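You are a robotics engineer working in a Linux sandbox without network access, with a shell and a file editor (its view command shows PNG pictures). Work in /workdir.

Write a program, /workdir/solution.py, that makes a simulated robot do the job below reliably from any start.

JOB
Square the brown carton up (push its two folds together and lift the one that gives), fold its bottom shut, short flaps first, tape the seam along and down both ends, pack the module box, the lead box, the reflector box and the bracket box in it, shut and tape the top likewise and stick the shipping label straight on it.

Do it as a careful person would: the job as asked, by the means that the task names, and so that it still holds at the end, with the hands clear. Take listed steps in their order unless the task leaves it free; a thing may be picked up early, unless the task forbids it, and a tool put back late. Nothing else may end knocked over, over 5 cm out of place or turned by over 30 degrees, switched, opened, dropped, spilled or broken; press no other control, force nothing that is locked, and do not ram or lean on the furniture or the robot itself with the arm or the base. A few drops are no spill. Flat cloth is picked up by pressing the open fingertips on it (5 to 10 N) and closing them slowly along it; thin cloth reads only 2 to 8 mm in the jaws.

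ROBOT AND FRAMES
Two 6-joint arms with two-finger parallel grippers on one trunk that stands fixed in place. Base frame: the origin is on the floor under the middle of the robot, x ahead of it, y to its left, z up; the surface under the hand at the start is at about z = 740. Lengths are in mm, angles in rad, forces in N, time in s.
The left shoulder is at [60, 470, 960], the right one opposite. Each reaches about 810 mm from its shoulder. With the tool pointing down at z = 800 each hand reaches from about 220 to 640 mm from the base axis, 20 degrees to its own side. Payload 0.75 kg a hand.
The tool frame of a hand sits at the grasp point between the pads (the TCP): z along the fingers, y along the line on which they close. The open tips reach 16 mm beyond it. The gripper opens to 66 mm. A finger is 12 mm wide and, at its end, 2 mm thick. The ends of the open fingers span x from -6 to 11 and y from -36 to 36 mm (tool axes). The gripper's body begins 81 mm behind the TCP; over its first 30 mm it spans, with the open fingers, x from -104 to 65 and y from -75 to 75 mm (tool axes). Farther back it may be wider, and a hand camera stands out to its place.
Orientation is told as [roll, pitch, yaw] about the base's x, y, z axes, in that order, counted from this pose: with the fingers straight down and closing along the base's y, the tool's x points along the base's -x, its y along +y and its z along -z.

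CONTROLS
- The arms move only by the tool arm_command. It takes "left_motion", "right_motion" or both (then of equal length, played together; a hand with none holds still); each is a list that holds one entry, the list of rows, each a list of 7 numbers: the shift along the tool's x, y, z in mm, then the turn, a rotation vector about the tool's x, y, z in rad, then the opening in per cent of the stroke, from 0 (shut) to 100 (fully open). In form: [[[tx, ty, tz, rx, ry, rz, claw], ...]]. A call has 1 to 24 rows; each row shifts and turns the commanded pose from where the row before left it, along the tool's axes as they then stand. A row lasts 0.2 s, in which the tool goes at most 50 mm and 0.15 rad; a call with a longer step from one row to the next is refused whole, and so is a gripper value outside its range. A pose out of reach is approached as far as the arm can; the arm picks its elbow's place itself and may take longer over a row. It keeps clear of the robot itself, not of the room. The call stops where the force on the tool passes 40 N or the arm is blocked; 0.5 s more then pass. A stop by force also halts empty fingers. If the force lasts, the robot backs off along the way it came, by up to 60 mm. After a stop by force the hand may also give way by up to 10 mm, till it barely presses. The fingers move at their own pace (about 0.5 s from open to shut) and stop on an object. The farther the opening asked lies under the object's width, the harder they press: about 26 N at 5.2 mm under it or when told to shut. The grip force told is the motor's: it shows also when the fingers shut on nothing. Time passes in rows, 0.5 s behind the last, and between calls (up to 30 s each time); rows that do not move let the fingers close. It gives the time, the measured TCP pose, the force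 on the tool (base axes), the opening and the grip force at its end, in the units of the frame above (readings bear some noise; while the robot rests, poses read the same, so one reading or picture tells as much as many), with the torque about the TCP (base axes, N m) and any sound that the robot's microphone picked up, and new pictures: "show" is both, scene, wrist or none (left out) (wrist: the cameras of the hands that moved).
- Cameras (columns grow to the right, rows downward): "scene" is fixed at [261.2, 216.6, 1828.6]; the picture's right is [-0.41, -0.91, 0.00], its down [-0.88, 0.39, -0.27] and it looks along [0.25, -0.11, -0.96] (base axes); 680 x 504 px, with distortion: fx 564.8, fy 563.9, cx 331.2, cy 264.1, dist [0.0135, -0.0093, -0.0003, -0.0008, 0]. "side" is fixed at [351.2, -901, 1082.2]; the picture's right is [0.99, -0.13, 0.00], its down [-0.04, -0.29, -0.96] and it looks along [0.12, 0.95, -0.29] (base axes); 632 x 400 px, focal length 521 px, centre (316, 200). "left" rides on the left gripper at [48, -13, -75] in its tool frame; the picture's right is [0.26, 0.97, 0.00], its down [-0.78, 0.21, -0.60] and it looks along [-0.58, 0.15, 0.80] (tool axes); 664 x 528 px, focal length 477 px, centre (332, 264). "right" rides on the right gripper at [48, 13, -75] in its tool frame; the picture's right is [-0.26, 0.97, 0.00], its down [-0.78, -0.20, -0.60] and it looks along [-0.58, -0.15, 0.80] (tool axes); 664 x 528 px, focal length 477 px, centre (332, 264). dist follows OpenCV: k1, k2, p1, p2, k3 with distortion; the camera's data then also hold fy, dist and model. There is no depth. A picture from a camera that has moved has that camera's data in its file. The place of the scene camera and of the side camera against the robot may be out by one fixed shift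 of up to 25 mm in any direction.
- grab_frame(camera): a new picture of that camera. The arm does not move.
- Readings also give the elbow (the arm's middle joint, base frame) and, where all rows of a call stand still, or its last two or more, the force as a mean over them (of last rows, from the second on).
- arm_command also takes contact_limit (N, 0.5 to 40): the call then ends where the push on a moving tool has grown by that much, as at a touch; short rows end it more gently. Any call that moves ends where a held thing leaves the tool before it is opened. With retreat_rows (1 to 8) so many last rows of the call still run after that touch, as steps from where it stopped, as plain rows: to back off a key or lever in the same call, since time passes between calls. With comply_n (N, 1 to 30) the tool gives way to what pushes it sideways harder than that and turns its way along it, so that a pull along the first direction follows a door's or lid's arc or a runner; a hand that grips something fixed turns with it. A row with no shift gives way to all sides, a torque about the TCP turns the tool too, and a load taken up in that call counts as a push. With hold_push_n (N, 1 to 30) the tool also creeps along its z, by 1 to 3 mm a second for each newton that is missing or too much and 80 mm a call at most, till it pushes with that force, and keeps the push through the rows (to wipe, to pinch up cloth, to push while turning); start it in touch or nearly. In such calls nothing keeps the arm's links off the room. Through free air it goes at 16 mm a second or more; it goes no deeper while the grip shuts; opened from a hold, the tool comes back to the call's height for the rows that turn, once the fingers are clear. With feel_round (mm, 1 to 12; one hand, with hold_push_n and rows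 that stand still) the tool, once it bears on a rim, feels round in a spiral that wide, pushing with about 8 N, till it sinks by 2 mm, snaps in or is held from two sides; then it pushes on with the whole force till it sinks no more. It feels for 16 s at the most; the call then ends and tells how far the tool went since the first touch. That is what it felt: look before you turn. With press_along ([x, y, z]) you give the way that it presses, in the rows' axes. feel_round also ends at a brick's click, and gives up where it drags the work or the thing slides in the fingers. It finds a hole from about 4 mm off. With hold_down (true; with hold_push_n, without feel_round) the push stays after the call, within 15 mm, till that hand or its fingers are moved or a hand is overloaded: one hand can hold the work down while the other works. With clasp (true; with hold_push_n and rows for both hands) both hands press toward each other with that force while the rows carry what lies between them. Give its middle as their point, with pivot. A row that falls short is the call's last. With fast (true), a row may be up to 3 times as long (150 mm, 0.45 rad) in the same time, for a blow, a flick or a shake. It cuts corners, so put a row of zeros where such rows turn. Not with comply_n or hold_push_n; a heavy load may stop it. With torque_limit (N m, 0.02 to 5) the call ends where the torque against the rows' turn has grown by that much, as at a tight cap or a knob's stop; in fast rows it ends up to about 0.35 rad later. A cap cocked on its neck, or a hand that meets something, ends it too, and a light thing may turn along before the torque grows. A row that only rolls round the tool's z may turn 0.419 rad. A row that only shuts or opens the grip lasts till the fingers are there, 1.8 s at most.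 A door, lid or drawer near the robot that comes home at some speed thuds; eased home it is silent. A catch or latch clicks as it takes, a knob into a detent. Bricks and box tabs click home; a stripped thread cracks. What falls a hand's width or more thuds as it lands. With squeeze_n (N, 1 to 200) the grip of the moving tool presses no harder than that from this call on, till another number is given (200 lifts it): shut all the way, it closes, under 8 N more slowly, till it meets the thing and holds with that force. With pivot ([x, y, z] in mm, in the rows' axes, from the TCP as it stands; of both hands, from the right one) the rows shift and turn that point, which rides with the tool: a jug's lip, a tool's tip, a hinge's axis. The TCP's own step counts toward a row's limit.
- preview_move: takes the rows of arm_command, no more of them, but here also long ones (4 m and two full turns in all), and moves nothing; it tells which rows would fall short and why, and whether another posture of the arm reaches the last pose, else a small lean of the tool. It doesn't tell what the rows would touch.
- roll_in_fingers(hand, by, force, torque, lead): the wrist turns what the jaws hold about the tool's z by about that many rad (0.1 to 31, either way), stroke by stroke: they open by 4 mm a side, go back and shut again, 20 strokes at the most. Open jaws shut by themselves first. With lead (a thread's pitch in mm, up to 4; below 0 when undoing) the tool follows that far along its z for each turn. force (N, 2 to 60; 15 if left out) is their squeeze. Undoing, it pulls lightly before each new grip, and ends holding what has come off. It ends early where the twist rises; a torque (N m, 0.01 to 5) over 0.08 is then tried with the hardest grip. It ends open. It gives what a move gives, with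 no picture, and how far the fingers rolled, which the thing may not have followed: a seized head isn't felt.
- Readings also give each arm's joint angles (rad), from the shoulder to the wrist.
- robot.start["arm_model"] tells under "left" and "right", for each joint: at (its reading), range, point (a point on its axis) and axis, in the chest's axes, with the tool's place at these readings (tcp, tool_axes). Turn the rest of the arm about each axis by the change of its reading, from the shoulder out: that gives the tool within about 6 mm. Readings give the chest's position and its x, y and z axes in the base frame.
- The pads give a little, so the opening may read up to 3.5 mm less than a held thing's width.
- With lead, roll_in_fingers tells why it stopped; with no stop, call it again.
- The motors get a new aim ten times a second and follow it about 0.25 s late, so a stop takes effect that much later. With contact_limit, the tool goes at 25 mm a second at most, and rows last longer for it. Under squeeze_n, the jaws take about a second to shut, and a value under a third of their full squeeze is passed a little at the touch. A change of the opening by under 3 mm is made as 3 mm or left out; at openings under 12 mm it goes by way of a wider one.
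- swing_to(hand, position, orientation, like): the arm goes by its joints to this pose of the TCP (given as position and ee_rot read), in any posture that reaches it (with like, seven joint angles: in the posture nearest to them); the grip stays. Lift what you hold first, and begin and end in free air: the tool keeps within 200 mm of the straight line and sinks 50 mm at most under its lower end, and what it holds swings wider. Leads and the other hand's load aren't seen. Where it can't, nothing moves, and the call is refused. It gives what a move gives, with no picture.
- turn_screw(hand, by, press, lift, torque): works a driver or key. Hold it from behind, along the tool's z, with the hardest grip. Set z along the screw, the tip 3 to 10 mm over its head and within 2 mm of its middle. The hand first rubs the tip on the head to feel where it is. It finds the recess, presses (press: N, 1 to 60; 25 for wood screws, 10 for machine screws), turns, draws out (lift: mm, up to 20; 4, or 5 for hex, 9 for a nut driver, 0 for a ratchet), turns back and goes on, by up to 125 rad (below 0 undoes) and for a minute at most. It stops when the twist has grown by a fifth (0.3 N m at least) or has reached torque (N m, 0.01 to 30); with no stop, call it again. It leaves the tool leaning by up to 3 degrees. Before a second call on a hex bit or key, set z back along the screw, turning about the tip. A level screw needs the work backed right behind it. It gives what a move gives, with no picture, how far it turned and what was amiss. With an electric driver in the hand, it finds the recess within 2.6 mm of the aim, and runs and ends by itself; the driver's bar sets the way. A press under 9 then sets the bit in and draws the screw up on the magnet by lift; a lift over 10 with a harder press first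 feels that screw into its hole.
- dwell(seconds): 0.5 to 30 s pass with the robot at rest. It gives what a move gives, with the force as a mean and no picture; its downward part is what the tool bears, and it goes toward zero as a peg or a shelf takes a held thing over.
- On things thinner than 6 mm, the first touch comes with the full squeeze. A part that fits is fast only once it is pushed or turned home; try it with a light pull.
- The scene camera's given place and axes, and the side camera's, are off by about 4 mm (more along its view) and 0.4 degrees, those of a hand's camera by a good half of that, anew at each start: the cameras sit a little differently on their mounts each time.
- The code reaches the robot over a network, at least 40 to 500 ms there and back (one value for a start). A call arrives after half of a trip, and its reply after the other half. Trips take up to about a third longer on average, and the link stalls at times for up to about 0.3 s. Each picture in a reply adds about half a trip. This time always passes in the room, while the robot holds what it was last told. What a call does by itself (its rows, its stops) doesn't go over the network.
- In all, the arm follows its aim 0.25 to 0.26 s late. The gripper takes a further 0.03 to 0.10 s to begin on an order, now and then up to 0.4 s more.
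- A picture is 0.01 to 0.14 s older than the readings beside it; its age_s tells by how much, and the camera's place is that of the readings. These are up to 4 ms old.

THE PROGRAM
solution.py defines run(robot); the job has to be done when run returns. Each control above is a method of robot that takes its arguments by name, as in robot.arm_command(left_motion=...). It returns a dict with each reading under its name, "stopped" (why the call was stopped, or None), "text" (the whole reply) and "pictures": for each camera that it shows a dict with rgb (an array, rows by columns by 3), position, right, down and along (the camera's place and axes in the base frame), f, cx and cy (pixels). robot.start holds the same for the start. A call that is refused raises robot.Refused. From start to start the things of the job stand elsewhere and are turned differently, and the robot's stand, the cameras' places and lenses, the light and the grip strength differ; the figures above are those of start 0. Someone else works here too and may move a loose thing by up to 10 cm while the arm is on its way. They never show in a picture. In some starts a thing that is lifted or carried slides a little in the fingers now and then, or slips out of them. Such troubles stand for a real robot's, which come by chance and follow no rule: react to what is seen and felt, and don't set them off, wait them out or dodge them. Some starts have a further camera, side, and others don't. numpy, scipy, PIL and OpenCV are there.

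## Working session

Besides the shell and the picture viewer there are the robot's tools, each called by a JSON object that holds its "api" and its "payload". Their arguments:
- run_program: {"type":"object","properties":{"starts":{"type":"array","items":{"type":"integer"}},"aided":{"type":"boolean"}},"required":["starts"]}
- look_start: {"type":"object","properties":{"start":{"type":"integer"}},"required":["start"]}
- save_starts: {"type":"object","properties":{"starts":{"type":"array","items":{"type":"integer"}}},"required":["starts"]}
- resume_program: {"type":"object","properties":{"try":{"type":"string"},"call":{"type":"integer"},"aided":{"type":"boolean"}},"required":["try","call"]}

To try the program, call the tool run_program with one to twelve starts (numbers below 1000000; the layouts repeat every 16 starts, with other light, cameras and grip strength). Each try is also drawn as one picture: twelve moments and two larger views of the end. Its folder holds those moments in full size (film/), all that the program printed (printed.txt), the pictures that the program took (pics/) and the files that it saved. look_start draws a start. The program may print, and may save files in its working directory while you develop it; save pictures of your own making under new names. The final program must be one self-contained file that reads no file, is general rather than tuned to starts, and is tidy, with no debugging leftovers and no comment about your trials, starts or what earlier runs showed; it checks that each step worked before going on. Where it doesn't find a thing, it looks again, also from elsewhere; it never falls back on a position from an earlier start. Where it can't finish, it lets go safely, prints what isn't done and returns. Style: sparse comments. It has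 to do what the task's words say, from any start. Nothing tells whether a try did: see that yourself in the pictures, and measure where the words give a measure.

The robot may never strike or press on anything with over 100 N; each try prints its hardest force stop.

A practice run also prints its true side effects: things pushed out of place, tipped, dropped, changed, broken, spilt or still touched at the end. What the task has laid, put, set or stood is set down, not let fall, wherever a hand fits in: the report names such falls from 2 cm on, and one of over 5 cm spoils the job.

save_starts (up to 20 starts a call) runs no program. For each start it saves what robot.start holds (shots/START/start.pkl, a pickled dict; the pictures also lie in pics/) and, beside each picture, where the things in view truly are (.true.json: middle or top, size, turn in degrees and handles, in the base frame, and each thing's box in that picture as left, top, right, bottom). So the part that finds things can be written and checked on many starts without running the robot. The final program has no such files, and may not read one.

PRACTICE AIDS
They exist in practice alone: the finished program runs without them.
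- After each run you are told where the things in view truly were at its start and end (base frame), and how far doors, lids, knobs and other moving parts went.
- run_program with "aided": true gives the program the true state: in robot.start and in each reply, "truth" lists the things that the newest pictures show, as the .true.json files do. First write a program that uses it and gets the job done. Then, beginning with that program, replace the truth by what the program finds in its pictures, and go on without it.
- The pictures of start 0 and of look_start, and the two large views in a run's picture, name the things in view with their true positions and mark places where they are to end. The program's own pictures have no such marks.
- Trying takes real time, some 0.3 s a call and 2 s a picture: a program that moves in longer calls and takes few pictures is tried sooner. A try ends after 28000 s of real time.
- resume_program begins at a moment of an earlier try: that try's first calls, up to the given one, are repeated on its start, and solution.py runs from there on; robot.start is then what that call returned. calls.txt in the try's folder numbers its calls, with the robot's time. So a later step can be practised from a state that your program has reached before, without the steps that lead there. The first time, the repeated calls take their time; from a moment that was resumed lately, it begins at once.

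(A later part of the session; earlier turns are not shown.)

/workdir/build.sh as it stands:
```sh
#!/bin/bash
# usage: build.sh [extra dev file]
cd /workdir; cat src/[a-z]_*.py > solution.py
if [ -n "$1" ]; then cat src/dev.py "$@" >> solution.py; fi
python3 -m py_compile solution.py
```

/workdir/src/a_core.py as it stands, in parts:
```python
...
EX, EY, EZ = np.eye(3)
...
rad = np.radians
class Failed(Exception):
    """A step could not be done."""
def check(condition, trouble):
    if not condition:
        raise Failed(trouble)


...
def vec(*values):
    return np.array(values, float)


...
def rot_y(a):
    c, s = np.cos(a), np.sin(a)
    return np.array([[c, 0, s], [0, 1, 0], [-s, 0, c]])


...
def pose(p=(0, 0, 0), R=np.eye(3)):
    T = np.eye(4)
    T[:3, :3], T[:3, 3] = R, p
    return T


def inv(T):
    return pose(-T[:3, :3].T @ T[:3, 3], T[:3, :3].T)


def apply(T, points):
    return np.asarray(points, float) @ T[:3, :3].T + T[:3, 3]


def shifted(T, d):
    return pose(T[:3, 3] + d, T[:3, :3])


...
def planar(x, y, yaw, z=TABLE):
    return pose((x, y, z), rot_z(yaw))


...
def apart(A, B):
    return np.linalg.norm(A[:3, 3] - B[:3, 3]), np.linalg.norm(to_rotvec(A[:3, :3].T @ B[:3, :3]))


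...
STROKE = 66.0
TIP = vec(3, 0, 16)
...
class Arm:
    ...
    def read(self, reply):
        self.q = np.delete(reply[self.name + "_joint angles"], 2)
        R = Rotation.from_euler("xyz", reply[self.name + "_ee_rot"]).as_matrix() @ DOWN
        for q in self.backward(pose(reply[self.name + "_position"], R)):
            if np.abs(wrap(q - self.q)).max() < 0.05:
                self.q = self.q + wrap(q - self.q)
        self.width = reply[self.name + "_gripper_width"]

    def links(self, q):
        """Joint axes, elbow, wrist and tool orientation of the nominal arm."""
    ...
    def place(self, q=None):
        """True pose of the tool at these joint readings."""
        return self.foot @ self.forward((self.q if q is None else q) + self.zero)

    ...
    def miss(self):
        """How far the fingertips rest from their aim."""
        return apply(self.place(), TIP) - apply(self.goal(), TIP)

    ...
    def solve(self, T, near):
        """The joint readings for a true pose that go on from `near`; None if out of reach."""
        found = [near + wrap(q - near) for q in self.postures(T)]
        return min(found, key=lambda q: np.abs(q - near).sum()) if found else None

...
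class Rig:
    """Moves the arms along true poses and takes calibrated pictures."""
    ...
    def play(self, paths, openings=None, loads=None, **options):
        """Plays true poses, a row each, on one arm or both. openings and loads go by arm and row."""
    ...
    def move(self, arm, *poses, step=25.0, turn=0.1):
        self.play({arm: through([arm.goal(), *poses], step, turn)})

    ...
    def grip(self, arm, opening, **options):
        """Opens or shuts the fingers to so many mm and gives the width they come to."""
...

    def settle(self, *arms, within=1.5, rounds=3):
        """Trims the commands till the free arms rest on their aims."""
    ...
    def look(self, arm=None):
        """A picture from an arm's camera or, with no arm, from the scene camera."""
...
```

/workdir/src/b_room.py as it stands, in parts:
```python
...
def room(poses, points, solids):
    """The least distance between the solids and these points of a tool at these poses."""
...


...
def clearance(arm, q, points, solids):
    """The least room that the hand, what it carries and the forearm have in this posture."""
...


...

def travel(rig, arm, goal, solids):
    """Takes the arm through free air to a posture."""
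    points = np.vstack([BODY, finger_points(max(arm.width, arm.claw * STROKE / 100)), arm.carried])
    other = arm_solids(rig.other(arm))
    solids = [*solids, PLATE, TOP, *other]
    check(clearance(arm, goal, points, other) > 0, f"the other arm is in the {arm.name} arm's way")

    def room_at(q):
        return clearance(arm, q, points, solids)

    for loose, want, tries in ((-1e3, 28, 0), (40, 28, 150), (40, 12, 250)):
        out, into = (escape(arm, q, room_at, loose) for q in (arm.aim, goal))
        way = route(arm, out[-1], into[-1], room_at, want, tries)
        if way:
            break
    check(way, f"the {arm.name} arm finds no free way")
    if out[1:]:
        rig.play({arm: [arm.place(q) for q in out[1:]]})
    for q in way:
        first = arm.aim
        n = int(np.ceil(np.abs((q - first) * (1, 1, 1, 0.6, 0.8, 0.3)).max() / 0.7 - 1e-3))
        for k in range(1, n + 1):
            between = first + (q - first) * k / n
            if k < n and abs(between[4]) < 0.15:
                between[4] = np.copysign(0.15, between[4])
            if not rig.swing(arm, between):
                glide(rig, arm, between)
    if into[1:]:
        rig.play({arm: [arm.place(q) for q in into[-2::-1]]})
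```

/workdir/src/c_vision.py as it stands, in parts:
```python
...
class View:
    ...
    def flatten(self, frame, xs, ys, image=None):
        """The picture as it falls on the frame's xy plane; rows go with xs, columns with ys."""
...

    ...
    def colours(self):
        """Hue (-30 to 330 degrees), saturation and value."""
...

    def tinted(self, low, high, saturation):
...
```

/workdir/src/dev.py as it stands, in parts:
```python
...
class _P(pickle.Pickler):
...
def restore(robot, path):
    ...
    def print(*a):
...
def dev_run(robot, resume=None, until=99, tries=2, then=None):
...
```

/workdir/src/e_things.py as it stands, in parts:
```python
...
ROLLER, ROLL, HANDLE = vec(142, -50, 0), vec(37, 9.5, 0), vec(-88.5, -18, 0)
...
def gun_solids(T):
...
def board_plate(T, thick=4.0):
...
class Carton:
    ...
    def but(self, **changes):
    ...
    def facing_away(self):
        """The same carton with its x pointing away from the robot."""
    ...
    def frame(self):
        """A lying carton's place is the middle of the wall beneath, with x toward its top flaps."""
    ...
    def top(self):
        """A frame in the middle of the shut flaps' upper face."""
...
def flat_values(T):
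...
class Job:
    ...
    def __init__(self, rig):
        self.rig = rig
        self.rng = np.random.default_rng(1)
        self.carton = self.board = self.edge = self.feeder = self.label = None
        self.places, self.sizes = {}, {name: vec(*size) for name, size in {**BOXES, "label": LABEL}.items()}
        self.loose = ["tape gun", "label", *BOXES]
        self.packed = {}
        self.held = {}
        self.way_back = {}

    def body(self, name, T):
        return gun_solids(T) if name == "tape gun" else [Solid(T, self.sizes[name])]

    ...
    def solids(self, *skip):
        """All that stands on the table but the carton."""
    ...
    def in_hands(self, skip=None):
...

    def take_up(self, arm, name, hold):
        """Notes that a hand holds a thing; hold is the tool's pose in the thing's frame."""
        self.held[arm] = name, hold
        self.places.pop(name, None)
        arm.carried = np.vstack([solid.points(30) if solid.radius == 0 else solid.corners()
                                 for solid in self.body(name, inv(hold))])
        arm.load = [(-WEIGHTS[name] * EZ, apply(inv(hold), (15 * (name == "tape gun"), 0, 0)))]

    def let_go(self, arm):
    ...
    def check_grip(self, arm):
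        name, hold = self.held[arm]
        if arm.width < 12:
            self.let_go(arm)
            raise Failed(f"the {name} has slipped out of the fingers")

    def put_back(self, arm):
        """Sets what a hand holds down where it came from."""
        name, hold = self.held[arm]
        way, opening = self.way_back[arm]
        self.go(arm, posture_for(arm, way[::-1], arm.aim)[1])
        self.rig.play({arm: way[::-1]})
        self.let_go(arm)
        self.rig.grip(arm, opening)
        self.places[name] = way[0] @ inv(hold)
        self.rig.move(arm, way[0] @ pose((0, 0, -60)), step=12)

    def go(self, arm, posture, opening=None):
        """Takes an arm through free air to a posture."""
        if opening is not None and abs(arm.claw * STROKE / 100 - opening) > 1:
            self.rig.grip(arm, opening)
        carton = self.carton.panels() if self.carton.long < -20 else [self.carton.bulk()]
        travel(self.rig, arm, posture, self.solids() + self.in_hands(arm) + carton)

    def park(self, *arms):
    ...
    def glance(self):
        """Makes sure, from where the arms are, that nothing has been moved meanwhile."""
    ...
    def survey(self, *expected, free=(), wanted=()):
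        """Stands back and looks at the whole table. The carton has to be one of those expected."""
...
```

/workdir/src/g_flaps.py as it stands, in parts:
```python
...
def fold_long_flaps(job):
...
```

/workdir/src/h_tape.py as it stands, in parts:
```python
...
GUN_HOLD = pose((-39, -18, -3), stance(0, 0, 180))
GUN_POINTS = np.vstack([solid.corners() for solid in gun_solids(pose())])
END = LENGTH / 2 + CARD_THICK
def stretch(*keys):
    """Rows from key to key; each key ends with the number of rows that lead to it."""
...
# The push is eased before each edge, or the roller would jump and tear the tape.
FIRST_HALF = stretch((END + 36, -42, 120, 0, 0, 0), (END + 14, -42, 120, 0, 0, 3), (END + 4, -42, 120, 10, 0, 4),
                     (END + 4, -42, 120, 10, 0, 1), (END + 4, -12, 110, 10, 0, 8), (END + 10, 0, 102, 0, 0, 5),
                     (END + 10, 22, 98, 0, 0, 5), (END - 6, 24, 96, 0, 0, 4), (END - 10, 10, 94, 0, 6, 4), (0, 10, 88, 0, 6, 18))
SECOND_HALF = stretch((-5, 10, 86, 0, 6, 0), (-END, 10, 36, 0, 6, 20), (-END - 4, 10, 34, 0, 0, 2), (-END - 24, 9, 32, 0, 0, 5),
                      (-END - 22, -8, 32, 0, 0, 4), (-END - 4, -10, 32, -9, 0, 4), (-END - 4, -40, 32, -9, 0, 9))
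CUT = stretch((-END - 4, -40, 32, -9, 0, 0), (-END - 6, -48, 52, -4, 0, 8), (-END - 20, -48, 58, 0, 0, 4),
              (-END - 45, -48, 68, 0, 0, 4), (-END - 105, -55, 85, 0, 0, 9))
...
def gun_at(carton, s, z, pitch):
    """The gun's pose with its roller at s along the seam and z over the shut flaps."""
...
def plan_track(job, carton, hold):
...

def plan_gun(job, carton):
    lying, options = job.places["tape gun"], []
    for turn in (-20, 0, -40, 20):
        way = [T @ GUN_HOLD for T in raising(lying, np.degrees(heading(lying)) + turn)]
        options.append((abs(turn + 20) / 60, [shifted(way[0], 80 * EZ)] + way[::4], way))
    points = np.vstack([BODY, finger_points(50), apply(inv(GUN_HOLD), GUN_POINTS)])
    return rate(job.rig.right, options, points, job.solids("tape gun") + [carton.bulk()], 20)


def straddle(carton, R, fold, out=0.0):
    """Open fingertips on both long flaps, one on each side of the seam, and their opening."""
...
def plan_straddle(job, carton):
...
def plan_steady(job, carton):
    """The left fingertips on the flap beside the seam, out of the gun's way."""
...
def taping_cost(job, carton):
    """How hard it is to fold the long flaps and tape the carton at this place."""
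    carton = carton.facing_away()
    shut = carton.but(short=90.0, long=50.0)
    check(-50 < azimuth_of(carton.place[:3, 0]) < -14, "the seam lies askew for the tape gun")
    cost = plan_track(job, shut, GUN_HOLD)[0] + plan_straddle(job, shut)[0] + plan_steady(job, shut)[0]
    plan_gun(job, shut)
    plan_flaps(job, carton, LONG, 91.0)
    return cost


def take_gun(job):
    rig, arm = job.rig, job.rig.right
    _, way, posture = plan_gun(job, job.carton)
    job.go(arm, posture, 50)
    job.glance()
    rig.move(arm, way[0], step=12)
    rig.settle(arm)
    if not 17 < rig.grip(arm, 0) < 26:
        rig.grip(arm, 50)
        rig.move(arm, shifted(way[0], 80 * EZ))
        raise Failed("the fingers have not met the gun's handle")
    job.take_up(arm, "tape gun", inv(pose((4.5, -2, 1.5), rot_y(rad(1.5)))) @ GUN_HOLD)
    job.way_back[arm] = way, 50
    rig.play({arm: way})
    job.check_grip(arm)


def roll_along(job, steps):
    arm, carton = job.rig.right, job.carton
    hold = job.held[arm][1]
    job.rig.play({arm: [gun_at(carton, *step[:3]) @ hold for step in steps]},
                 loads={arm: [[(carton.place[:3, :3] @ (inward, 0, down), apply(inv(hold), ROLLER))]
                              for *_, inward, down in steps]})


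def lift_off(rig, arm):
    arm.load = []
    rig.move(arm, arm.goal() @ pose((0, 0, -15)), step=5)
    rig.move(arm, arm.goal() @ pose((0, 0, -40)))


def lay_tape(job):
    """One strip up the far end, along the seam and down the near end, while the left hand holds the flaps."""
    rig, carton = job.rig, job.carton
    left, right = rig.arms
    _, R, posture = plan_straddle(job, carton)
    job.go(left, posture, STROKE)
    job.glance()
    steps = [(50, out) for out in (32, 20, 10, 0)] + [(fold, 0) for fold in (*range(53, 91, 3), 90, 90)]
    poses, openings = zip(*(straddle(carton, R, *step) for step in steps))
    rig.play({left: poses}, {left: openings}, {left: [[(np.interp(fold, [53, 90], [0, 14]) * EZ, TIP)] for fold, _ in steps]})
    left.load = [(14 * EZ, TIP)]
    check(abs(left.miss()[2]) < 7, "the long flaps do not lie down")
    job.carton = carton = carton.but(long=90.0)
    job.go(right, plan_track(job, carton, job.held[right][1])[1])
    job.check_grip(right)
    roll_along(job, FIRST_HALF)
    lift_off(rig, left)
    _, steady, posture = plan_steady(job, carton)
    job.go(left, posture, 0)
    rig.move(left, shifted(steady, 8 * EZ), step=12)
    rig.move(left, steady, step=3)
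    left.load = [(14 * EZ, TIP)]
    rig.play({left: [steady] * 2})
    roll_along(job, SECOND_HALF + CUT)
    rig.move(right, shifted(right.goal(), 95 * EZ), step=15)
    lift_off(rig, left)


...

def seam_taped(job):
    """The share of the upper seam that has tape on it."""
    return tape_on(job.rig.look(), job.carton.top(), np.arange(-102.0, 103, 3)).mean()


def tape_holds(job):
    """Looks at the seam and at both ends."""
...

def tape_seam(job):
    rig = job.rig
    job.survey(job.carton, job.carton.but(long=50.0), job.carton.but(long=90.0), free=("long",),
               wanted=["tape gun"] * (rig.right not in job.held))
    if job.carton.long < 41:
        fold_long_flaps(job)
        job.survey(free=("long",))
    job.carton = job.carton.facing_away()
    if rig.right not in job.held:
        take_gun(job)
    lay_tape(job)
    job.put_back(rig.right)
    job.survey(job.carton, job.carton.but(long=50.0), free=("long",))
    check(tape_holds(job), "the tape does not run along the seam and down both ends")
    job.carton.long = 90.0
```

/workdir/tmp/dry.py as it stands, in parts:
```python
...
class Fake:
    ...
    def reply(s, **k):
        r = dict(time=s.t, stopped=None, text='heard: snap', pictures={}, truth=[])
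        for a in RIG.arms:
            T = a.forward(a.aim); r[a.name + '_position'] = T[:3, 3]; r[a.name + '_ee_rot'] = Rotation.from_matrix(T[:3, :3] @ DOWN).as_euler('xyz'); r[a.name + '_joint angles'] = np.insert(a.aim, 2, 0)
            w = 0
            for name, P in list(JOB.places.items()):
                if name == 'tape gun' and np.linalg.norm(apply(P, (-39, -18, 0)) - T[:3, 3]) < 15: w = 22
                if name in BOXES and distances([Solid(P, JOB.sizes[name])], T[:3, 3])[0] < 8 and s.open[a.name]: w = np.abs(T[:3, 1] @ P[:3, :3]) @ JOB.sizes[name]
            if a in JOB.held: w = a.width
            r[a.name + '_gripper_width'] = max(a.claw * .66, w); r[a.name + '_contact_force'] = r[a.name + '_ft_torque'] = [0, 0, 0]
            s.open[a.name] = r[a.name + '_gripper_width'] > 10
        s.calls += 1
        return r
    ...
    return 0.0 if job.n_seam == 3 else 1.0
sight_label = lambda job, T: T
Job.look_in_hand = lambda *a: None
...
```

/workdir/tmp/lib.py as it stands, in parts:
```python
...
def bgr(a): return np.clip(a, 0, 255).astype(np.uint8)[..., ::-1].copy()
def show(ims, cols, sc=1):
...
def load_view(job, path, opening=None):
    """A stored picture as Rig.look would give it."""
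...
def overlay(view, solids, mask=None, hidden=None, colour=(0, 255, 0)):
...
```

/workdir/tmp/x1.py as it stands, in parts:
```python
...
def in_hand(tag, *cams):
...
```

```bash
cd /workdir; cat src/i_pack.py
```

```text
# ---------------------------------------------------------------- packing

FLOOR = 2 * CARD_THICK + 0.6
INSIDE = (WIDTH - CARD_THICK) / 2
PACKING_AZIMUTHS = (-15, -35, 5)


def holds_for(size):
    """Tool poses in a box's frame, with the fingers on two sides near its top, and their costs."""
    found = []
    for turn in (0, 90, 180, 270):
        if size[1 - turn // 90 % 2] < STROKE - 5:
            for pitch in (0, 15, -15, 30, -30, 42, -42):
                R = rot_z(rad(turn)) @ rot_y(rad(pitch)) @ DOWN
                found.append((abs(pitch) / 50, tip_at((0, 0, size[2] / 2 - min(15 + abs(pitch) / 10, size[2] - 7)), R)))
    return found


def width_in(size, hold):
    return np.abs(hold[:3, 1]) @ size


def packed_solids(job, carton):
    return [Solid(carton.place @ T, job.sizes[name]) for name, T in job.packed.items()]


def slots_for(job, name):
    """Places in the carton's frame. The module box lies along one wall and the others are stacked across
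    beside it, in the middle, where the short flaps do not sweep."""
    size = job.sizes[name]
    if name == "module box":
        return [pose((0, 0, FLOOR + size[2] / 2), rot_z(yaw)) for yaw in (0, np.pi)]
    side = -np.sign(job.packed["module box"][1, 3])
    below = FLOOR + sum(job.sizes[other][2] for other in job.packed if other != "module box")
    y = INSIDE - size[0] / 2 + 2.5 if below == FLOOR else 30
    return [pose((0, side * y, below + size[2] / 2), rot_z(yaw)) for yaw in (np.pi / 2, -np.pi / 2)]


def plan_put(job, carton, arm, name, hold):
    """The way down into the carton. Beside the module box, a box slides down the wall."""
    size, options = job.sizes[name], []
    for slot in slots_for(job, name):
        y, z = slot[1:3, 3]
        over = max(12, FLOOR + 48 + size[2] / 2 - z)
        for gap in (0, 6, 12):
            way = [(0, -y / 2, 125 + size[2] / 2 - z), (0, -y / 4, over + 15), (0, -y / 4, over), (0, 0, over), (0, 0, gap)]
            poses = [carton.place @ shifted(slot, d) @ hold for d in way]
            options.append((gap / 10, poses, (poses, slot)))
    points = np.vstack([BODY, finger_points(min(STROKE, width_in(size, hold) + 7))])
    return rate(arm, options, points, carton.panels() + packed_solids(job, carton) + job.solids(name), 8)


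def plan_shove(job, carton, arm):
    """The fingertips' way to push the module box against the wall on this arm's side."""
    side, size = arm.side * np.sign(carton.place[1, 1]), job.sizes["module box"]
    first, last = job.packed["module box"][1, 3] - side * size[1] / 2, side * (INSIDE - size[1] + 1)
    options, z = [], FLOOR + size[2] - 12
    for begin in (-14, -20, -26, -32):
        for end in (0, 8, -8):
            for roll in (0, 180):
                start = first - side * (11 - begin / 4)
                spots = [(start, 135, begin), (start, z, begin), (last, z, end), (last - 10 * side, z, end), (start, 135, begin)]
                poses = [carton.place @ touch(vec(0, y, up), -side * EY, stance(90 * side, tilt, roll)) for y, up, tilt in spots]
                options.append((abs(end) / 30 - (begin + 14) / 40, poses, (poses, side)))
    return rate(arm, options, SHUT_HAND, carton.panels() + job.solids(), 8)


def shove_module(job):
    rig = job.rig
    job.survey(free=("long",), wanted=["lead box"])
    arm = rig.left if job.places["lead box"][1, 3] > 0 else rig.right
    arrange(job, lambda carton: plan_shove(job, carton, arm)[0] / 2, PACKING_AZIMUTHS, 35 * arm.side)
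    _, (poses, side), posture = plan_shove(job, job.carton, arm)
    job.go(arm, posture, 0)
    job.glance()
    rig.move(arm, poses[1], step=12)
    rig.move(arm, *poses[2:4], step=4)
    rig.move(arm, poses[4], step=12)
    job.packed["module box"][1, 3] = side * (INSIDE - job.sizes["module box"][1] / 2)


def grasps_for(job, name):
    """The ways in which a hand can take a box if the carton is not in the way, with their costs."""
    box, solids, found = job.places[name], job.solids(name) + [TOP], []
    for arm in job.rig.arms:
        for cost, hold in holds_for(job.sizes[name]):
            poses = [box @ hold @ pose((0, 0, -70)), box @ hold, shifted(box @ hold, 50 * EZ)]
            try:
                cost, _, posture = rate(arm, [(cost, poses, None)], OPEN_HAND, solids, 10)
                found.append((cost, (arm, hold, posture, poses)))
            except Failed:
                continue
    return found


def plan_pick(job, carton, name, grasps):
    def plan(grasp):
        arm, hold, posture, poses = grasp
        check(room(poses, OPEN_HAND, carton.panels()) > 12, f"the carton is in the way of the {name}")
        cost = plan_put(job, carton, arm, name, hold)[0]
        return cost, (cost, arm, hold, posture)

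    return cheapest(plan, grasps)


def draw_near(job, name):
    """Hooks the fingertips behind a box that no hand can take, and draws it closer."""
    box, size = job.places[name], job.sizes[name]
    arm = job.rig.left if box[1, 3] > 0 else job.rig.right
    toward, options = azimuth_of(box[:3, 3] - arm.shoulder), []
    for axis, half in ((sign * box[:3, k], size[k] / 2) for k in (0, 1) for sign in (1, -1)):
        off = abs(wrap(azimuth_of(axis) - toward, 360))
        for tilt in (42, 32, 52) * int(off < 70):
            for roll in (0, 180):
                R = stance(toward, tilt, roll)
                spot = box[:3, 3] + size[2] / 2 * EZ + axis * (half + 10 + 10 * np.tan(rad(tilt)))
                poses = [tip_at(spot + d, R) for d in (40 * EZ, -12 * EZ, -12 * EZ - 95 * axis, 40 * EZ - 90 * axis)]
                free = room([shifted(box, -d * axis) for d in (25, 50, 80)], Solid(pose(), size).points(), job.solids(name) + [job.carton.bulk()])
                options.append((off / 60 + tilt / 60 + 3 * (free < 3), poses, poses))
    poses, posture = choose(arm, options, SHUT_HAND, job.solids(name) + [job.carton.bulk()])
    job.go(arm, posture, 0)
    job.glance()
    job.rig.move(arm, *poses[1:], step=6)
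    job.survey(free=("long",), wanted=[name])


def pick(job, name):
    rig = job.rig
    if not grasps_for(job, name):
        draw_near(job, name)
    grasps = grasps_for(job, name)
    check(grasps, f"no hand can take the {name}")
    arrange(job, lambda carton: plan_pick(job, carton, name, grasps)[0] / 2, PACKING_AZIMUTHS, 35 * grasps[0][1][0].side)
    _, arm, hold, posture = plan_pick(job, job.carton, name, grasps_for(job, name))
    job.go(arm, posture, STROKE)
    rig.settle(arm)
    before = job.places[name]
    check(job.sight(rig.look(arm), name) and apart(before, job.places[name])[0] < 15, f"the {name} was moved")
    grasp = min((job.places[name] @ pose(R=rot_z(yaw)) @ hold for yaw in (0, np.pi)), key=lambda T: apart(T, arm.goal())[1])
    width = width_in(job.sizes[name], hold)
    rig.move(arm, grasp @ pose((0, 0, -28)), step=12)
    rig.settle(arm, within=1.0)
    rig.move(arm, grasp, step=5)
    check(np.linalg.norm(arm.miss()) < 6, f"a finger has come down on the {name}")
    if abs(rig.grip(arm, 0) - width + 1) > 4:
        rig.grip(arm, STROKE)
        raise Failed(f"the fingers have not met the {name}")
    way = [grasp] + line(grasp, shifted(grasp, 50 * EZ), 8)
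    job.take_up(arm, name, hold)
    job.way_back[arm] = way, STROKE
    rig.play({arm: way})
    job.check_grip(arm)
    return arm


def pack(job, name):
    rig = job.rig
    holding = [arm for arm, (held, _) in job.held.items() if held == name]
    job.survey(free=("long",), wanted=[name] * (not holding))
    arm = holding[0] if holding else pick(job, name)
    job.go(arm, plan_put(job, job.carton, arm, name, job.held[arm][1])[2])
    job.check_grip(arm)
    job.glance()
    hold = job.held[arm][1]
    _, (poses, slot), _ = plan_put(job, job.carton, arm, name, hold)
    rig.move(arm, poses[0], step=14)
    rig.settle(arm)
    rig.move(arm, poses[1], step=12)
    rig.move(arm, *poses[2:], step=5)
    check(arm.miss()[2] < 12, f"the {name} does not go down into the carton")
    job.let_go(arm)
    rig.grip(arm, width_in(job.sizes[name], hold) + 7)
    job.loose.remove(name)
    job.packed[name] = slot
    rig.move(arm, shifted(poses[-1], 22 * EZ), step=5)
    rig.move(arm, poses[0], step=14)
```

```bash
cd /workdir; cat > tmp/t1.py <<'EOF'
exec(open('/workdir/tmp/lib.py').read())
ims=[]
for run,pic,c in (('078_start1','310',(392,-15,-30)),('078_start12','',(405,-20,-37)),('078_start9','',(381,-14,-32))):
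    job=restore(None,run+'/ck_06_fold_long_flaps.pkl')
    pics=sorted(glob.glob(f'/workdir/runs/{run}/pics/*.png')); print([p.split('/')[-1][:-4] for p in pics[-22:]])
job=restore(None,'078_start1/ck_06_fold_long_flaps.pkl')
v=load_view(job,'078_start1/pics/310_scene.png')
c=job.carton.but(place=planar(392,-15,rad(-30)),long=90.)
sat=v.colours()[1]
xs=np.arange(-130,130,.5); ys=np.arange(-90,90,.5)
ims.append(bgr(v.flatten(c.top(),xs,ys))); ims.append(bgr(np.dstack([v.flatten(c.top(),xs,ys,sat)*255]*3)))
L=np.arange(-102.,103,3)
strip, beside = (np.median(v.flatten(c.top(), L, ys, sat), axis=1) for ys in (np.arange(-9.0, 10, 2), np.r_[-58:-43:2.0, 44:59:2.0]))
print((strip*100).round(), (beside*100).round())
job=restore(None,'081_start2/ck_06_shown.pkl')
v=load_view(job,'081_start2/pics/315_left.png',36)
G=job.rig.right.place()@inv(job.held[job.rig.right][1])
ims.append(overlay(v,gun_solids(G)[::2],v.tinted(15,45,0.6)))
ims.append(bgr(np.dstack([v.colours()[1]*255]*3)))
show(ims,4,0.9)
EOF
python3 tmp/t1.py
```

```text
['139_scene', '147_scene', '155_scene', '162_scene', '170_scene', '171_scene', '179_scene', '202_scene', '210_scene', '220_scene', '227_scene', '247_scene', '252_scene', '263_scene', '309_scene', '310_scene', '311_scene', '315_scene', '326_scene', '356_scene', '359_scene', '360_side']
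['235_scene', '247_scene', '254_scene', '273_scene', '277_scene', '288_scene', '330_scene', '331_scene', '332_scene', '335_scene', '344_scene', '384_scene', '385_scene', '391_left', '395_scene', '398_scene', '409_scene', '449_scene', '450_scene', '456_left', '457_scene', '458_side']
['330_scene', '331_scene', '337_left', '342_right', '348_scene', '349_scene', '357_scene', '365_scene', '375_scene', '389_scene', '390_scene', '391_scene', '400_scene', '411_scene', '412_scene', '417_left', '421_scene', '425_left', '429_scene', '433_left', '434_scene', '435_side']
[68. 68. 68. 68. 68. 67. 67. 67. 67. 67. 66. 66. 66. 67. 67. 66. 66. 66. 66. 66. 65. 65. 65. 65. 65. 65. 64. 64. 64. 63. 63. 63. 63. 63. 62. 62. 61. 61. 61. 60. 60. 60. 59. 59. 59. 58. 58. 57. 56.
 56. 55. 55. 54. 53. 52. 51. 51. 51. 51. 50. 50. 49. 49. 48. 48. 48. 47. 47. 46.] [38. 39. 39. 39. 38. 39. 39. 39. 39. 39. 39. 39. 39. 39. 39. 39. 39. 39. 39. 39. 39. 39. 39. 39. 39. 39. 39. 38. 39. 39. 39. 39. 39. 39. 40. 39. 39. 39. 39. 39. 39. 39. 39. 39. 39. 39. 39. 39. 39.
 40. 39. 39. 39. 39. 39. 38. 39. 39. 38. 39. 39. 39. 39. 38. 39. 39. 39. 38. 38.]
```

View /workdir/tmp/m.png

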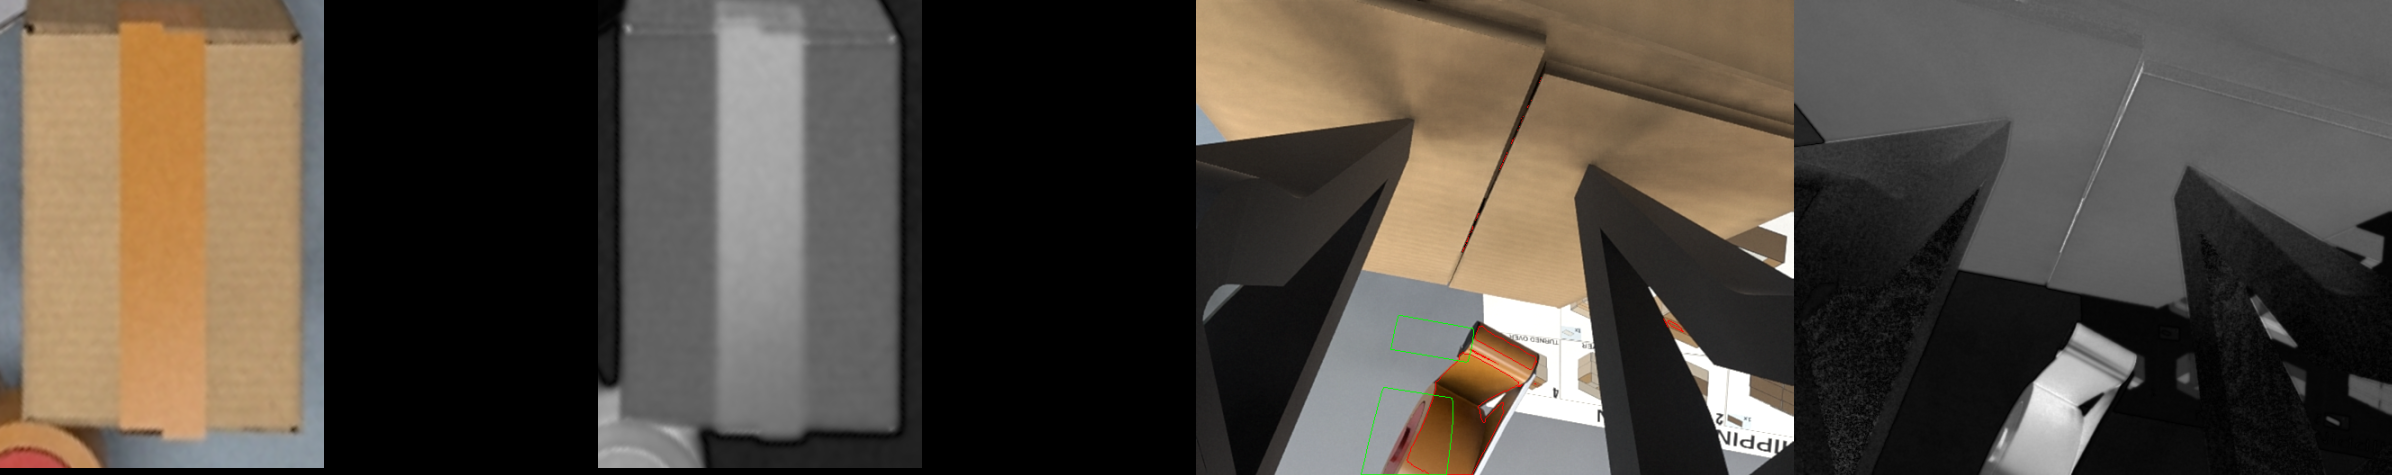

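```bash
cd /workdir; python3 - <<'EOF'
import re
def sub(path, a, b, n=1):
    s=open(path).read(); assert a in s, (path,a); open(path,'w').write(s.replace(a,b,n))
sub('src/b_room.py','''def travel(rig, arm, goal, solids):
    """Takes the arm through free air to a posture."""''','''def travel(rig, arm, goal, solids, level=False):
    """Takes the arm through free air to a posture, if need be with its fingers level."""''')
sub('src/b_room.py','''        return clearance(arm, q, points, solids)

    for loose''','''        return min(clearance(arm, q, points, solids), 400 * (0.36 - level * abs(arm.links(q)[3][2, 2])))

    for loose''')
sub('src/e_things.py','''    def take_up(self, arm, name, hold):
        """Notes that a hand holds a thing; hold is the tool's pose in the thing's frame."""
        self.held[arm] = name, hold
''','''    def take_up(self, arm, name, hold):
        """Notes that a hand holds a thing; hold is the tool's pose in the thing's frame."""
        self.held[arm] = name, hold
''')
sub('src/e_things.py','''        if arm.width < 12:
            self.let_go(arm)
''','''        if arm.width < 12:
            self.let_go(arm)
            self.fallen.add(name)
''')
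sub('src/e_things.py','''        self.way_back = {}
''','''        self.way_back = {}
        self.gun_home = None
        self.fallen = set()
''')
sub('src/e_things.py','''        way, opening = self.way_back[arm]
        self.go(arm''','''        places, opening = self.way_back[arm]
        way = [T @ hold for T in places]
        self.go(arm''')
sub('src/e_things.py','''        self.places[name] = way[0] @ inv(hold)
''','''        self.places[name] = places[0]
''')
sub('src/e_things.py','''        travel(self.rig, arm, posture, self.solids() + self.in_hands(arm) + carton)
''','''        # The gun's weight would twist it in fingers that point up or down, so the wrist flips with the forearm level.
        level = arm in self.held and self.held[arm][0] == "tape gun"
        flip = [rad(vec(5, 10, 85, np.copysign(90, q[3]), np.copysign(25, q[4]), -np.copysign(90, q[3])))
                for q in (arm.aim, posture)]
        for goal in flip * int(level and arm.aim[4] * posture[4] < 0) + [posture]:
            travel(self.rig, arm, goal, self.solids() + self.in_hands(arm) + carton, level)
''')
sub('src/i_pack.py','''    job.way_back[arm] = way, STROKE''','''    job.way_back[arm] = [T @ inv(hold) for T in way], STROKE''')
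s=open('src/h_tape.py').read()
s=s.replace('''FIRST_HALF = stretch((END + 36, -42, 120, 0, 0, 0), (END + 14''','''FIRST_HALF = stretch((END + 36, 30, 100, 0, 0, 0), (END + 36, -42, 120, 0, 0, 6), (END + 14''')
s=s.replace('''def plan_gun(job, carton):
    lying, options = job.places["tape gun"], []
''','''def plan_gun(job, carton, lying):
    options = []
''')
s=s.replace("    plan_gun(job, shut)\n",'    plan_gun(job, shut, job.places["tape gun"])\n')
a=s.index('def take_gun'); b=s.index('def roll_along')
s=s[:a]+'''def take_gun(job):
    rig, arm, lying = job.rig, job.rig.right, job.places["tape gun"]
    if job.gun_home is None or (apart(job.gun_home, lying)[0] > 40 and "tape gun" not in job.fallen):
        job.gun_home = lying
    _, way, posture = plan_gun(job, job.carton, lying)
    way_home = plan_gun(job, job.carton, job.gun_home)[1]
    job.go(arm, posture, 50)
    job.glance()
    rig.move(arm, way[0], step=12)
    rig.settle(arm)
    if not 17 < rig.grip(arm, 0) < 26:
        rig.grip(arm, 50)
        rig.move(arm, shifted(way[0], 80 * EZ))
        raise Failed("the fingers have not met the gun's handle")
    hold = inv(pose((4.5, -2, 1.5), rot_y(rad(1.5)))) @ GUN_HOLD
    job.take_up(arm, "tape gun", hold)
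    job.way_back[arm] = [T @ inv(hold) for T in way_home], 50
    rig.play({arm: way})
    job.check_grip(arm)


def sight_roller(job):
    """Sees with the left camera where the roller hangs, and corrects the hold for the gun's twist."""
    rig, arm = job.rig, job.rig.right
    rig.settle(arm, within=3)
    job.check_grip(arm)
    hold, view = job.held[arm][1], rig.look(rig.left)
    gun = arm.place() @ inv(hold)
    facing = pose(apply(gun, ROLLER), np.column_stack([EZ, gun[:3, 2], np.cross(EZ, gun[:3, 2])]))
    tape = view.flatten(facing, np.arange(-62.0, 51), np.arange(-106.0, 107), np.float32(view.tinted(12, 48, 0.53)))
    shape = np.full((33, 73), -0.4, np.float32)
    shape[10:, 12:-12] = 1
    score = cv2.matchTemplate(tape, shape, cv2.TM_CCORR) / (shape > 0).sum()
    up, aside = np.unravel_index(score.argmax(), score.shape) - vec(40, 70)
    print("  roller", up, aside, score.max().round(2))
    twist = pose(GUN_HOLD[:3, 3], rot_y(-aside / (ROLLER - GUN_HOLD[:3, 3])[0])) @ pose(-GUN_HOLD[:3, 3])
    if score.max() > 0.55:
        job.take_up(arm, "tape gun", inv(twist) @ hold)
    check(score.max() > 0.55 and abs(up) < 18 and apart(job.held[arm][1], GUN_HOLD)[1] < rad(12), "the gun has slid in the fingers")


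'''+s[b:]
a=s.index('def lay_tape'); b=s.index('def seam_taped')
s=s[:a]+'''def press_flaps(job):
    """Holds both long flaps down with the left fingertips."""
    rig, arm, carton = job.rig, job.rig.left, job.carton
    _, R, posture = plan_straddle(job, carton)
    job.go(arm, posture, STROKE)
    job.glance()
    steps = [(50, out) for out in (32, 20, 10, 0)] + [(fold, 0) for fold in (*range(53, 91, 3), 90, 90)]
    poses, openings = zip(*(straddle(carton, R, *step) for step in steps))
    rig.play({arm: poses}, {arm: openings}, {arm: [[(np.interp(fold, [53, 90], [0, 14]) * EZ, TIP)] for fold, _ in steps]})
    arm.load = [(14 * EZ, TIP)]
    check(abs(arm.miss()[2]) < 7, "the long flaps do not lie down")
    job.carton = carton.but(long=90.0)


def start_strip(job):
    """Rolls the tape up the far end and half way along the seam; it is heard to come off the roll."""
    rig, arm = job.rig, job.rig.right
    job.go(arm, plan_track(job, job.carton, job.held[arm][1])[1])
    for _ in range(3):
        sight_roller(job)
        rig.heard = ""
        roll_along(job, FIRST_HALF)
        if "rip" in rig.heard:
            return
        rig.move(arm, *(gun_at(job.carton, *step) @ job.held[arm][1] for step in ((0, 45, 90), FIRST_HALF[0][:3])), step=15)
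    raise Failed("the tape does not take on the carton")


def steady_carton(job):
    """Shifts the left hand from the seam to the flap beside it."""
    rig, arm = job.rig, job.rig.left
    lift_off(rig, arm)
    _, steady, posture = plan_steady(job, job.carton)
    job.go(arm, posture, 0)
    rig.move(arm, shifted(steady, 8 * EZ), step=12)
    rig.move(arm, steady, step=3)
    arm.load = [(14 * EZ, TIP)]
    rig.play({arm: [steady] * 2})


def lay_tape(job):
    """One strip up the far end, along the seam and down the near end, while the left hand holds the carton."""
    rig = job.rig
    left, right = rig.arms
    press_flaps(job)
    try:
        start_strip(job)
        steady_carton(job)
        roll_along(job, SECOND_HALF + CUT)
    finally:
        if right in job.held:
            s, _, z = apply(inv(job.carton.top()) @ right.place() @ inv(job.held[right][1]), ROLLER)
            out = np.copysign(max(abs(s), (END + 50) * (z < 0)), s)
            rig.move(right, *(gun_at(job.carton, out, up, 85) @ job.held[right][1] for up in (z + 5, max(z + 95, 45))), step=15)
        lift_off(rig, left)
        job.carton.long = 50.0


def tape_on(view, frame, lengths):
    """For each length along the frame's x, whether tape lies there: it is more saturated than the card or, in glare, redder."""
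    found = []
    for image, times in ((view.colours()[1], 1.22), (view.rgb[..., 0] - view.rgb[..., 1], 1.35)):
        strip, beside = (np.median(view.flatten(frame, lengths, ys, image), axis=1)
                         for ys in (np.arange(-9.0, 10, 2), np.r_[-58:-43:2.0, 44:59:2.0]))
        found.append(strip > times * np.median(beside))
    return found[0] | found[1]


'''+s[b:]
a=s.index('def tape_seam')
s=s[:a]+'''def tape_seam(job):
    rig = job.rig
    if rig.right in job.held:
        job.put_back(rig.right)
    job.survey(*(job.carton.but(long=fold) for fold in (50.0, 90.0)), free=("long",), wanted=["tape gun"])
    if job.carton.long < 41:
        fold_long_flaps(job)
        job.survey(free=("long",))
    job.carton = job.carton.facing_away()
    take_gun(job)
    lay_tape(job)
    job.put_back(rig.right)
    job.survey(*(job.carton.but(long=fold) for fold in (50.0, 90.0)), free=("long",))
    check(tape_holds(job), "the tape does not run along the seam and down both ends")
    job.carton.long = 90.0
'''
open('src/h_tape.py','w').write(s)
EOF
cat > tmp/t1.py <<'EOF'
exec(open('/workdir/tmp/lib.py').read())
job=restore(None,'078_start1/ck_06_fold_long_flaps.pkl')
v=load_view(job,'078_start1/pics/310_scene.png')
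c=job.carton.but(place=planar(392,-15,rad(-30)),long=90.)
L=np.arange(-102.,103,3)
for im in (v.colours()[1], v.rgb[...,0]-v.rgb[...,1]):
    strip, beside = (np.median(v.flatten(c.top(), L, ys, im), axis=1) for ys in (np.arange(-9.0, 10, 2), np.r_[-58:-43:2.0, 44:59:2.0]))
    print((strip/np.median(beside)*100).round()[::4])
job=restore(None,'081_start2/ck_06_shown.pkl')
v=load_view(job,'081_start2/pics/315_left.png',36)
Rig.look=lambda *a:v; Rig.settle=lambda *a,**k:0
for k in range(2):
  try: sight_roller(job)
  except Failed as e: print(e, np.degrees(apart(job.held[job.rig.right][1],GUN_HOLD)[1]))
EOF
python3 tmp/t1.py; grep -n "way_back\|put_back" src/j_label.py
```

```text
[175. 174. 173. 171. 169. 168. 168. 164. 161. 158. 154. 150. 144. 138. 132. 128. 123. 118.]
[198. 199. 197. 193. 192. 193. 194. 192. 191. 185. 183. 179. 181. 173. 168. 168. 164. 162.]
  roller 24.0 -35.0 0.74
the gun has slid in the fingers 11.079294380982768
  roller 20.0 -3.0 0.76
the gun has slid in the fingers 12.028948185067009
```

```bash
cd /workdir; python3 - <<'EOF'
s=open('src/h_tape.py').read()
s=s.replace('''    shape[10:, 12:-12] = 1
''','''    shape[:10], shape[10:, 12:-12] = -1.2, 1
''').replace("view.tinted(12, 48, 0.53)","view.tinted(12, 48, 0.5)")
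open('src/h_tape.py','w').write(s)
EOF
python3 tmp/t1.py | tail -4
cat > tmp/x3.py <<'EOF'
_sr = sight_roller
def sight_roller(job):
    in_hand('shown', 'scene'); _sr(job)
EOF
cat > tmp/r.py <<'EOF'
def run(robot): dev_run(robot,'078_start2/ck_06_fold_long_flaps.pkl',until=7,tries=1)
EOF
./build.sh tmp/x1.py tmp/x3.py tmp/r.py; python3 tmp/dry.py 2 2>&1 | tail -3
```

```text
  roller 1.0 -53.0 0.64
the gun has slid in the fingers 16.777217205488196
  roller -4.0 -1.0 0.73
the gun has slid in the fingers 17.09376847351627
    tape = view.flatten(facing, np.arange(-62.0, 51), np.arange(-106.0, 107), np.float32(view.tinted(12, 48, 0.5)))
           ^^^^^^^^^^^^
AttributeError: 'NoneType' object has no attribute 'flatten'
```

```bash
cd /workdir; sed -i 's/^sight_label = lambda job, T: T/sight_label = lambda job, T: T\nsight_roller = lambda job: None/; s/heard: snap/heard: rip snap/' tmp/dry.py; python3 tmp/dry.py 2 2>&1 | tail -18
```

```text
  2 open_flat 0.8s 47 calls [468. 143.] az -6 lying th 45 short 0 long 0
  3 stand_up 0.3s 16 calls [424. 108.] az -96 177 th 57 short 0 long 0
  4 make_square 0.2s 12 calls [400. 108.] az 69 177 th 90 short 0 long 0
  5 fold_short_flaps 0.6s 18 calls [400. 108.] az 69 177 th 90 short 88 long 0
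  6 fold_long_flaps 2.4s 38 calls [381. -10.] az -28 177 th 90 short 88 long 52
  7 tape_seam 0.7s 68 calls [381. -10.] az -28 177 th 90 short 88 long 90
  8 turn_over 1.3s 37 calls [399.  38.] az -10 103 th 90 short 0 long 0
  9 spread_flaps 0.3s 18 calls [399.  38.] az -10 103 th 90 short 0 long -50
  10 pack 0.3s 17 calls [399.  38.] az -10 103 th 90 short 0 long -50
  11 shove_module 0.2s 11 calls [399.  38.] az -10 103 th 90 short 0 long -50
  12 pack 0.3s 21 calls [399.  38.] az -10 103 th 90 short 0 long -50
  13 pack 0.2s 20 calls [399.  38.] az -10 103 th 90 short 0 long -50
  14 pack 0.3s 22 calls [399.  38.] az -10 103 th 90 short 0 long -50
  15 fold_short_flaps 1.3s 38 calls [399. -10.] az -55 103 th 90 short 88 long -50
  16 fold_long_flaps 1.9s 33 calls [399. -10.] az -36 103 th 90 short 88 long 52
  17 tape_seam 0.6s 68 calls [399. -10.] az -36 103 th 90 short 88 long 90
  18 stick_label 0.7s 48 calls [399. -10.] az -36 103 th 90 short 88 long 90
2 ok 534 calls [399. -10.] az -36 103 th 90 short 88 long 90 {'mod': array([ 0., 44.]), 'lea': array([  0., -36.]), 'ref': array([  0., -30.]), 'bra': array([  0., -30.])}
```

{"api": "resume_program", "payload": {"try": "078_start2", "call": 223, "aided": true}}

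```text
start 2: the program ran to its end; ended at 721 s after 30 calls; force stops 1, the hardest at 40 N; side effects: wp gun is still touched; picture: runs/082_start2/film.png
truly, at the start (base frame, mm): brown carton middle [434.0, 128.0, 742.0], turned -108.0 degrees; module box middle [379.0, 539.0, 758.0], turned 88.0 degrees; brown carton inside top [391.0, 142.0, 818.0], turned -108.0 degrees; lead box middle [351.0, 355.0, 755.0], turned -70.0 degrees; reflector box middle [652.0, 462.0, 751.0], turned 18.0 degrees; bracket box middle [300.0, -324.0, 756.0], turned 22.0 degrees; shipping label middle [594.0, 327.0, 815.0], turned -119.0 degrees; brown carton back bottom flap middle [304.0, 12.0, 751.0], turned to 0.0 degrees (shut 90.0, open 0.0); brown carton right bottom flap middle [297.0, -23.0, 744.0], turned to -0.0 degrees (shut 90.0, open 0.0); brown carton back wall middle [388.0, -15.0, 751.0], turned to 178.0 degrees (shut 90.0, open 0.0); brown carton front bottom flap middle [349.0, 155.0, 742.0], turned to 0.0 degrees (shut 90.0, open 0.0); brown carton left bottom flap middle [364.0, 187.0, 748.0], turned to 0.0 degrees (shut 90.0, open 0.0); brown carton back top flap middle [473.0, -42.0, 751.0], turned to 0.0 degrees (shut 90.0, open 0.0); brown carton left wall middle [445.0, 162.0, 748.0], turned to 2.0 degrees (shut 90.0, open 0.0); brown carton front top flap middle [519.0, 101.0, 742.0], turned to 0.0 degrees (shut 90.0, open 0.0); brown carton left top flap middle [525.0, 136.0, 748.0], turned to 0.0 degrees (shut 90.0, open 0.0)
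truly, at the end (base frame, mm): brown carton middle [338.0, -79.0, 866.0], turned -30.0 degrees; module box middle [379.0, 539.0, 758.0], turned 88.0 degrees; brown carton inside top [377.0, -13.0, 911.0], turned -30.0 degrees; lead box middle [351.0, 355.0, 755.0], turned -70.0 degrees; reflector box middle [652.0, 462.0, 751.0], turned 18.0 degrees; bracket box middle [300.0, -324.0, 756.0], turned 22.0 degrees; shipping label middle [594.0, 327.0, 815.0], turned -119.0 degrees; red tape gun middle [734.0, -226.0, 979.0], turned -20.0 degrees; brown carton left bottom flap middle [315.0, 21.0, 914.0], turned to 88.8 degrees (shut 90.0, open 0.0); brown carton front bottom flap middle [353.0, -53.0, 940.0], turned to 53.2 degrees (shut 90.0, open 0.0); brown carton back bottom flap middle [405.0, 24.0, 940.0], turned to 53.2 degrees (shut 90.0, open 0.0); brown carton left wall middle [283.0, 42.0, 866.0], turned to 87.5 degrees (shut 90.0, open 0.0); brown carton right bottom flap middle [444.0, -50.0, 914.0], turned to 88.8 degrees (shut 90.0, open 0.0); brown carton back wall middle [421.0, 50.0, 866.0], turned to 92.5 degrees (shut 90.0, open 0.0); brown carton left top flap middle [283.0, 42.0, 782.0], turned to -0.3 degrees (shut 90.0, open 0.0); brown carton back top flap middle [421.0, 51.0, 778.0], turned to -0.2 degrees (shut 90.0, open 0.0)
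truly, parts that move: brown carton back bottom flap turns from 90 (shut) to 0 (open) degrees: 0 at the start, 0 to 90.3 on the way, 53.2 at the end; brown carton right bottom flap turns from 90 (shut) to 0 (open) degrees: -0 at the start, -0 to 90 on the way, 88.8 at the end; brown carton back wall turns from 90 (shut) to 0 (open) degrees: 178 at the start, 91.9 to 178 on the way, 92.5 at the end; brown carton front bottom flap turns from 90 (shut) to 0 (open) degrees: 0 at the start, 0 to 90.3 on the way, 53.2 at the end; brown carton left bottom flap turns from 90 (shut) to 0 (open) degrees: 0 at the start, 0 to 90 on the way, 88.8 at the end; brown carton back top flap turns from 90 (shut) to 0 (open) degrees: 0 at the start, -0.9 to 0.2 on the way, -0.2 at the end; brown carton left wall turns from 90 (shut) to 0 (open) degrees: 2 at the start, 2 to 88.1 on the way, 87.5 at the end; brown carton front top flap turns from 90 (shut) to 0 (open) degrees: 0 at the start, 0 to 0 on the way, 0 at the end
  survey [230] [385. -16.] az -31 177 th 90 short 88 long 70 | true [([338.0, -79.0, 866.0], -30.0, 90)]
  glance [235] | true [379. -14. 866.] az -30 axis [   0    0 -100] th 88 bb=53 fb=53 lb=88 rb=88
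  glance [247] | true [379. -14. 866.] az -30 axis [   0    0 -100] th 88 bb=53 fb=53 lb=88 rb=88
   #249 swing_to: stopped (right hand): the force on the tool passed its limit at 40 N (the readings are from after the stop); the commanded pose is now the measured one | STOPPED stopped (right hand): the force on the
   #250 arm_command: stopped in row 12 (right hand): the arm was blocked; the commanded pose is now the measured one | STOPPED stopped in row 12 (right hand): the arm was blocked; the commanded pose is now the measured on
tape seam: stopped in row 12 (right hand): the arm was blocked; the commanded pose is now the measured one
GAVE UP Failed('stopped in row 12 (right hand): the arm was blocked; the commanded pose is now the measured one') ['tape_seam:2155', 'lay_tape:2111', 'move:336', 'play:333']
== ck_failed: call 251 t 720 cpu 2
end [253] | true [379. -14. 866.] az -30 axis [   0    0 -100] th 88 bb=53 fb=53 lb=89 rb=89
```

```bash
cd /workdir; tail -8 runs/082_start2/calls.txt | cut -c1-300; ls runs/082_start2/pics | tail; python3 - <<'EOF'
exec(open('/workdir/tmp/lib.py').read())
job=restore(None,'082_start2/ck_failed.pkl'); a=job.rig.right
print(np.degrees(a.q), flat_values(job.board), flat_values(job.gun_home), a.place()[:3,3])
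hold=job.held[a][1]
for T in job.way_back[a][0][::4]:
    q=a.solve(T@hold, rad(vec(0,50,50,60,90,-130))); print((T@hold)[:3,3].round(), np.degrees(q).round(), round(room([T],GUN_POINTS,board_plate(job.board))))
EOF
python3 tmp/m.py 2 1 $(ls runs/082_start2/pics/*_scene.png | tail -1) $(ls runs/082_start2/pics/*_side.png | tail -1)
```

```text
246 707.8 s swing_to
247 708.0 s grab_frame
248 712.8 s arm_command
249 714.1 s swing_to
250 717.1 s arm_command
251 720.2 s arm_command
252 720.4 s grab_frame
253 720.7 s grab_frame
278_scene.json
278_scene.png
283_scene.json
283_scene.png
295_scene.json
295_scene.png
300_scene.json
300_scene.png
301_side.json
301_side.png
[   7.9   53.    49.1   98.4   53.4 -105.1] [725.3  33.7  -0. ] [ 521.2 -212.7    0. ] [ 723.8 -212.4 1022.6]
[ 483. -231.  766.] [  29.   42.   85.    2.   55. -150.] 73
[ 492. -217.  792.] [  25.   42.   79.   15.   63. -153.] 74
[ 506. -209.  823.] [  21.   44.   72.   27.   71. -154.] 75
[ 523. -207.  852.] [  16.   46.   66.   38.   79. -152.] 77
[ 544. -212.  879.] [  12.   49.   59.   48.   85. -148.] 79
[ 567. -223.  901.] [   8.   53.   54.   59.   90. -143.] 81
[ 590. -240.  917.] [   4.   57.   49.   70.   93. -138.] 78
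[ 612. -262.  965.] [   1.   58.   46.   80.   95. -129.] 92
[ 633. -287. 1031.] [  -2.   55.   45.   91.   95. -118.] 112
```

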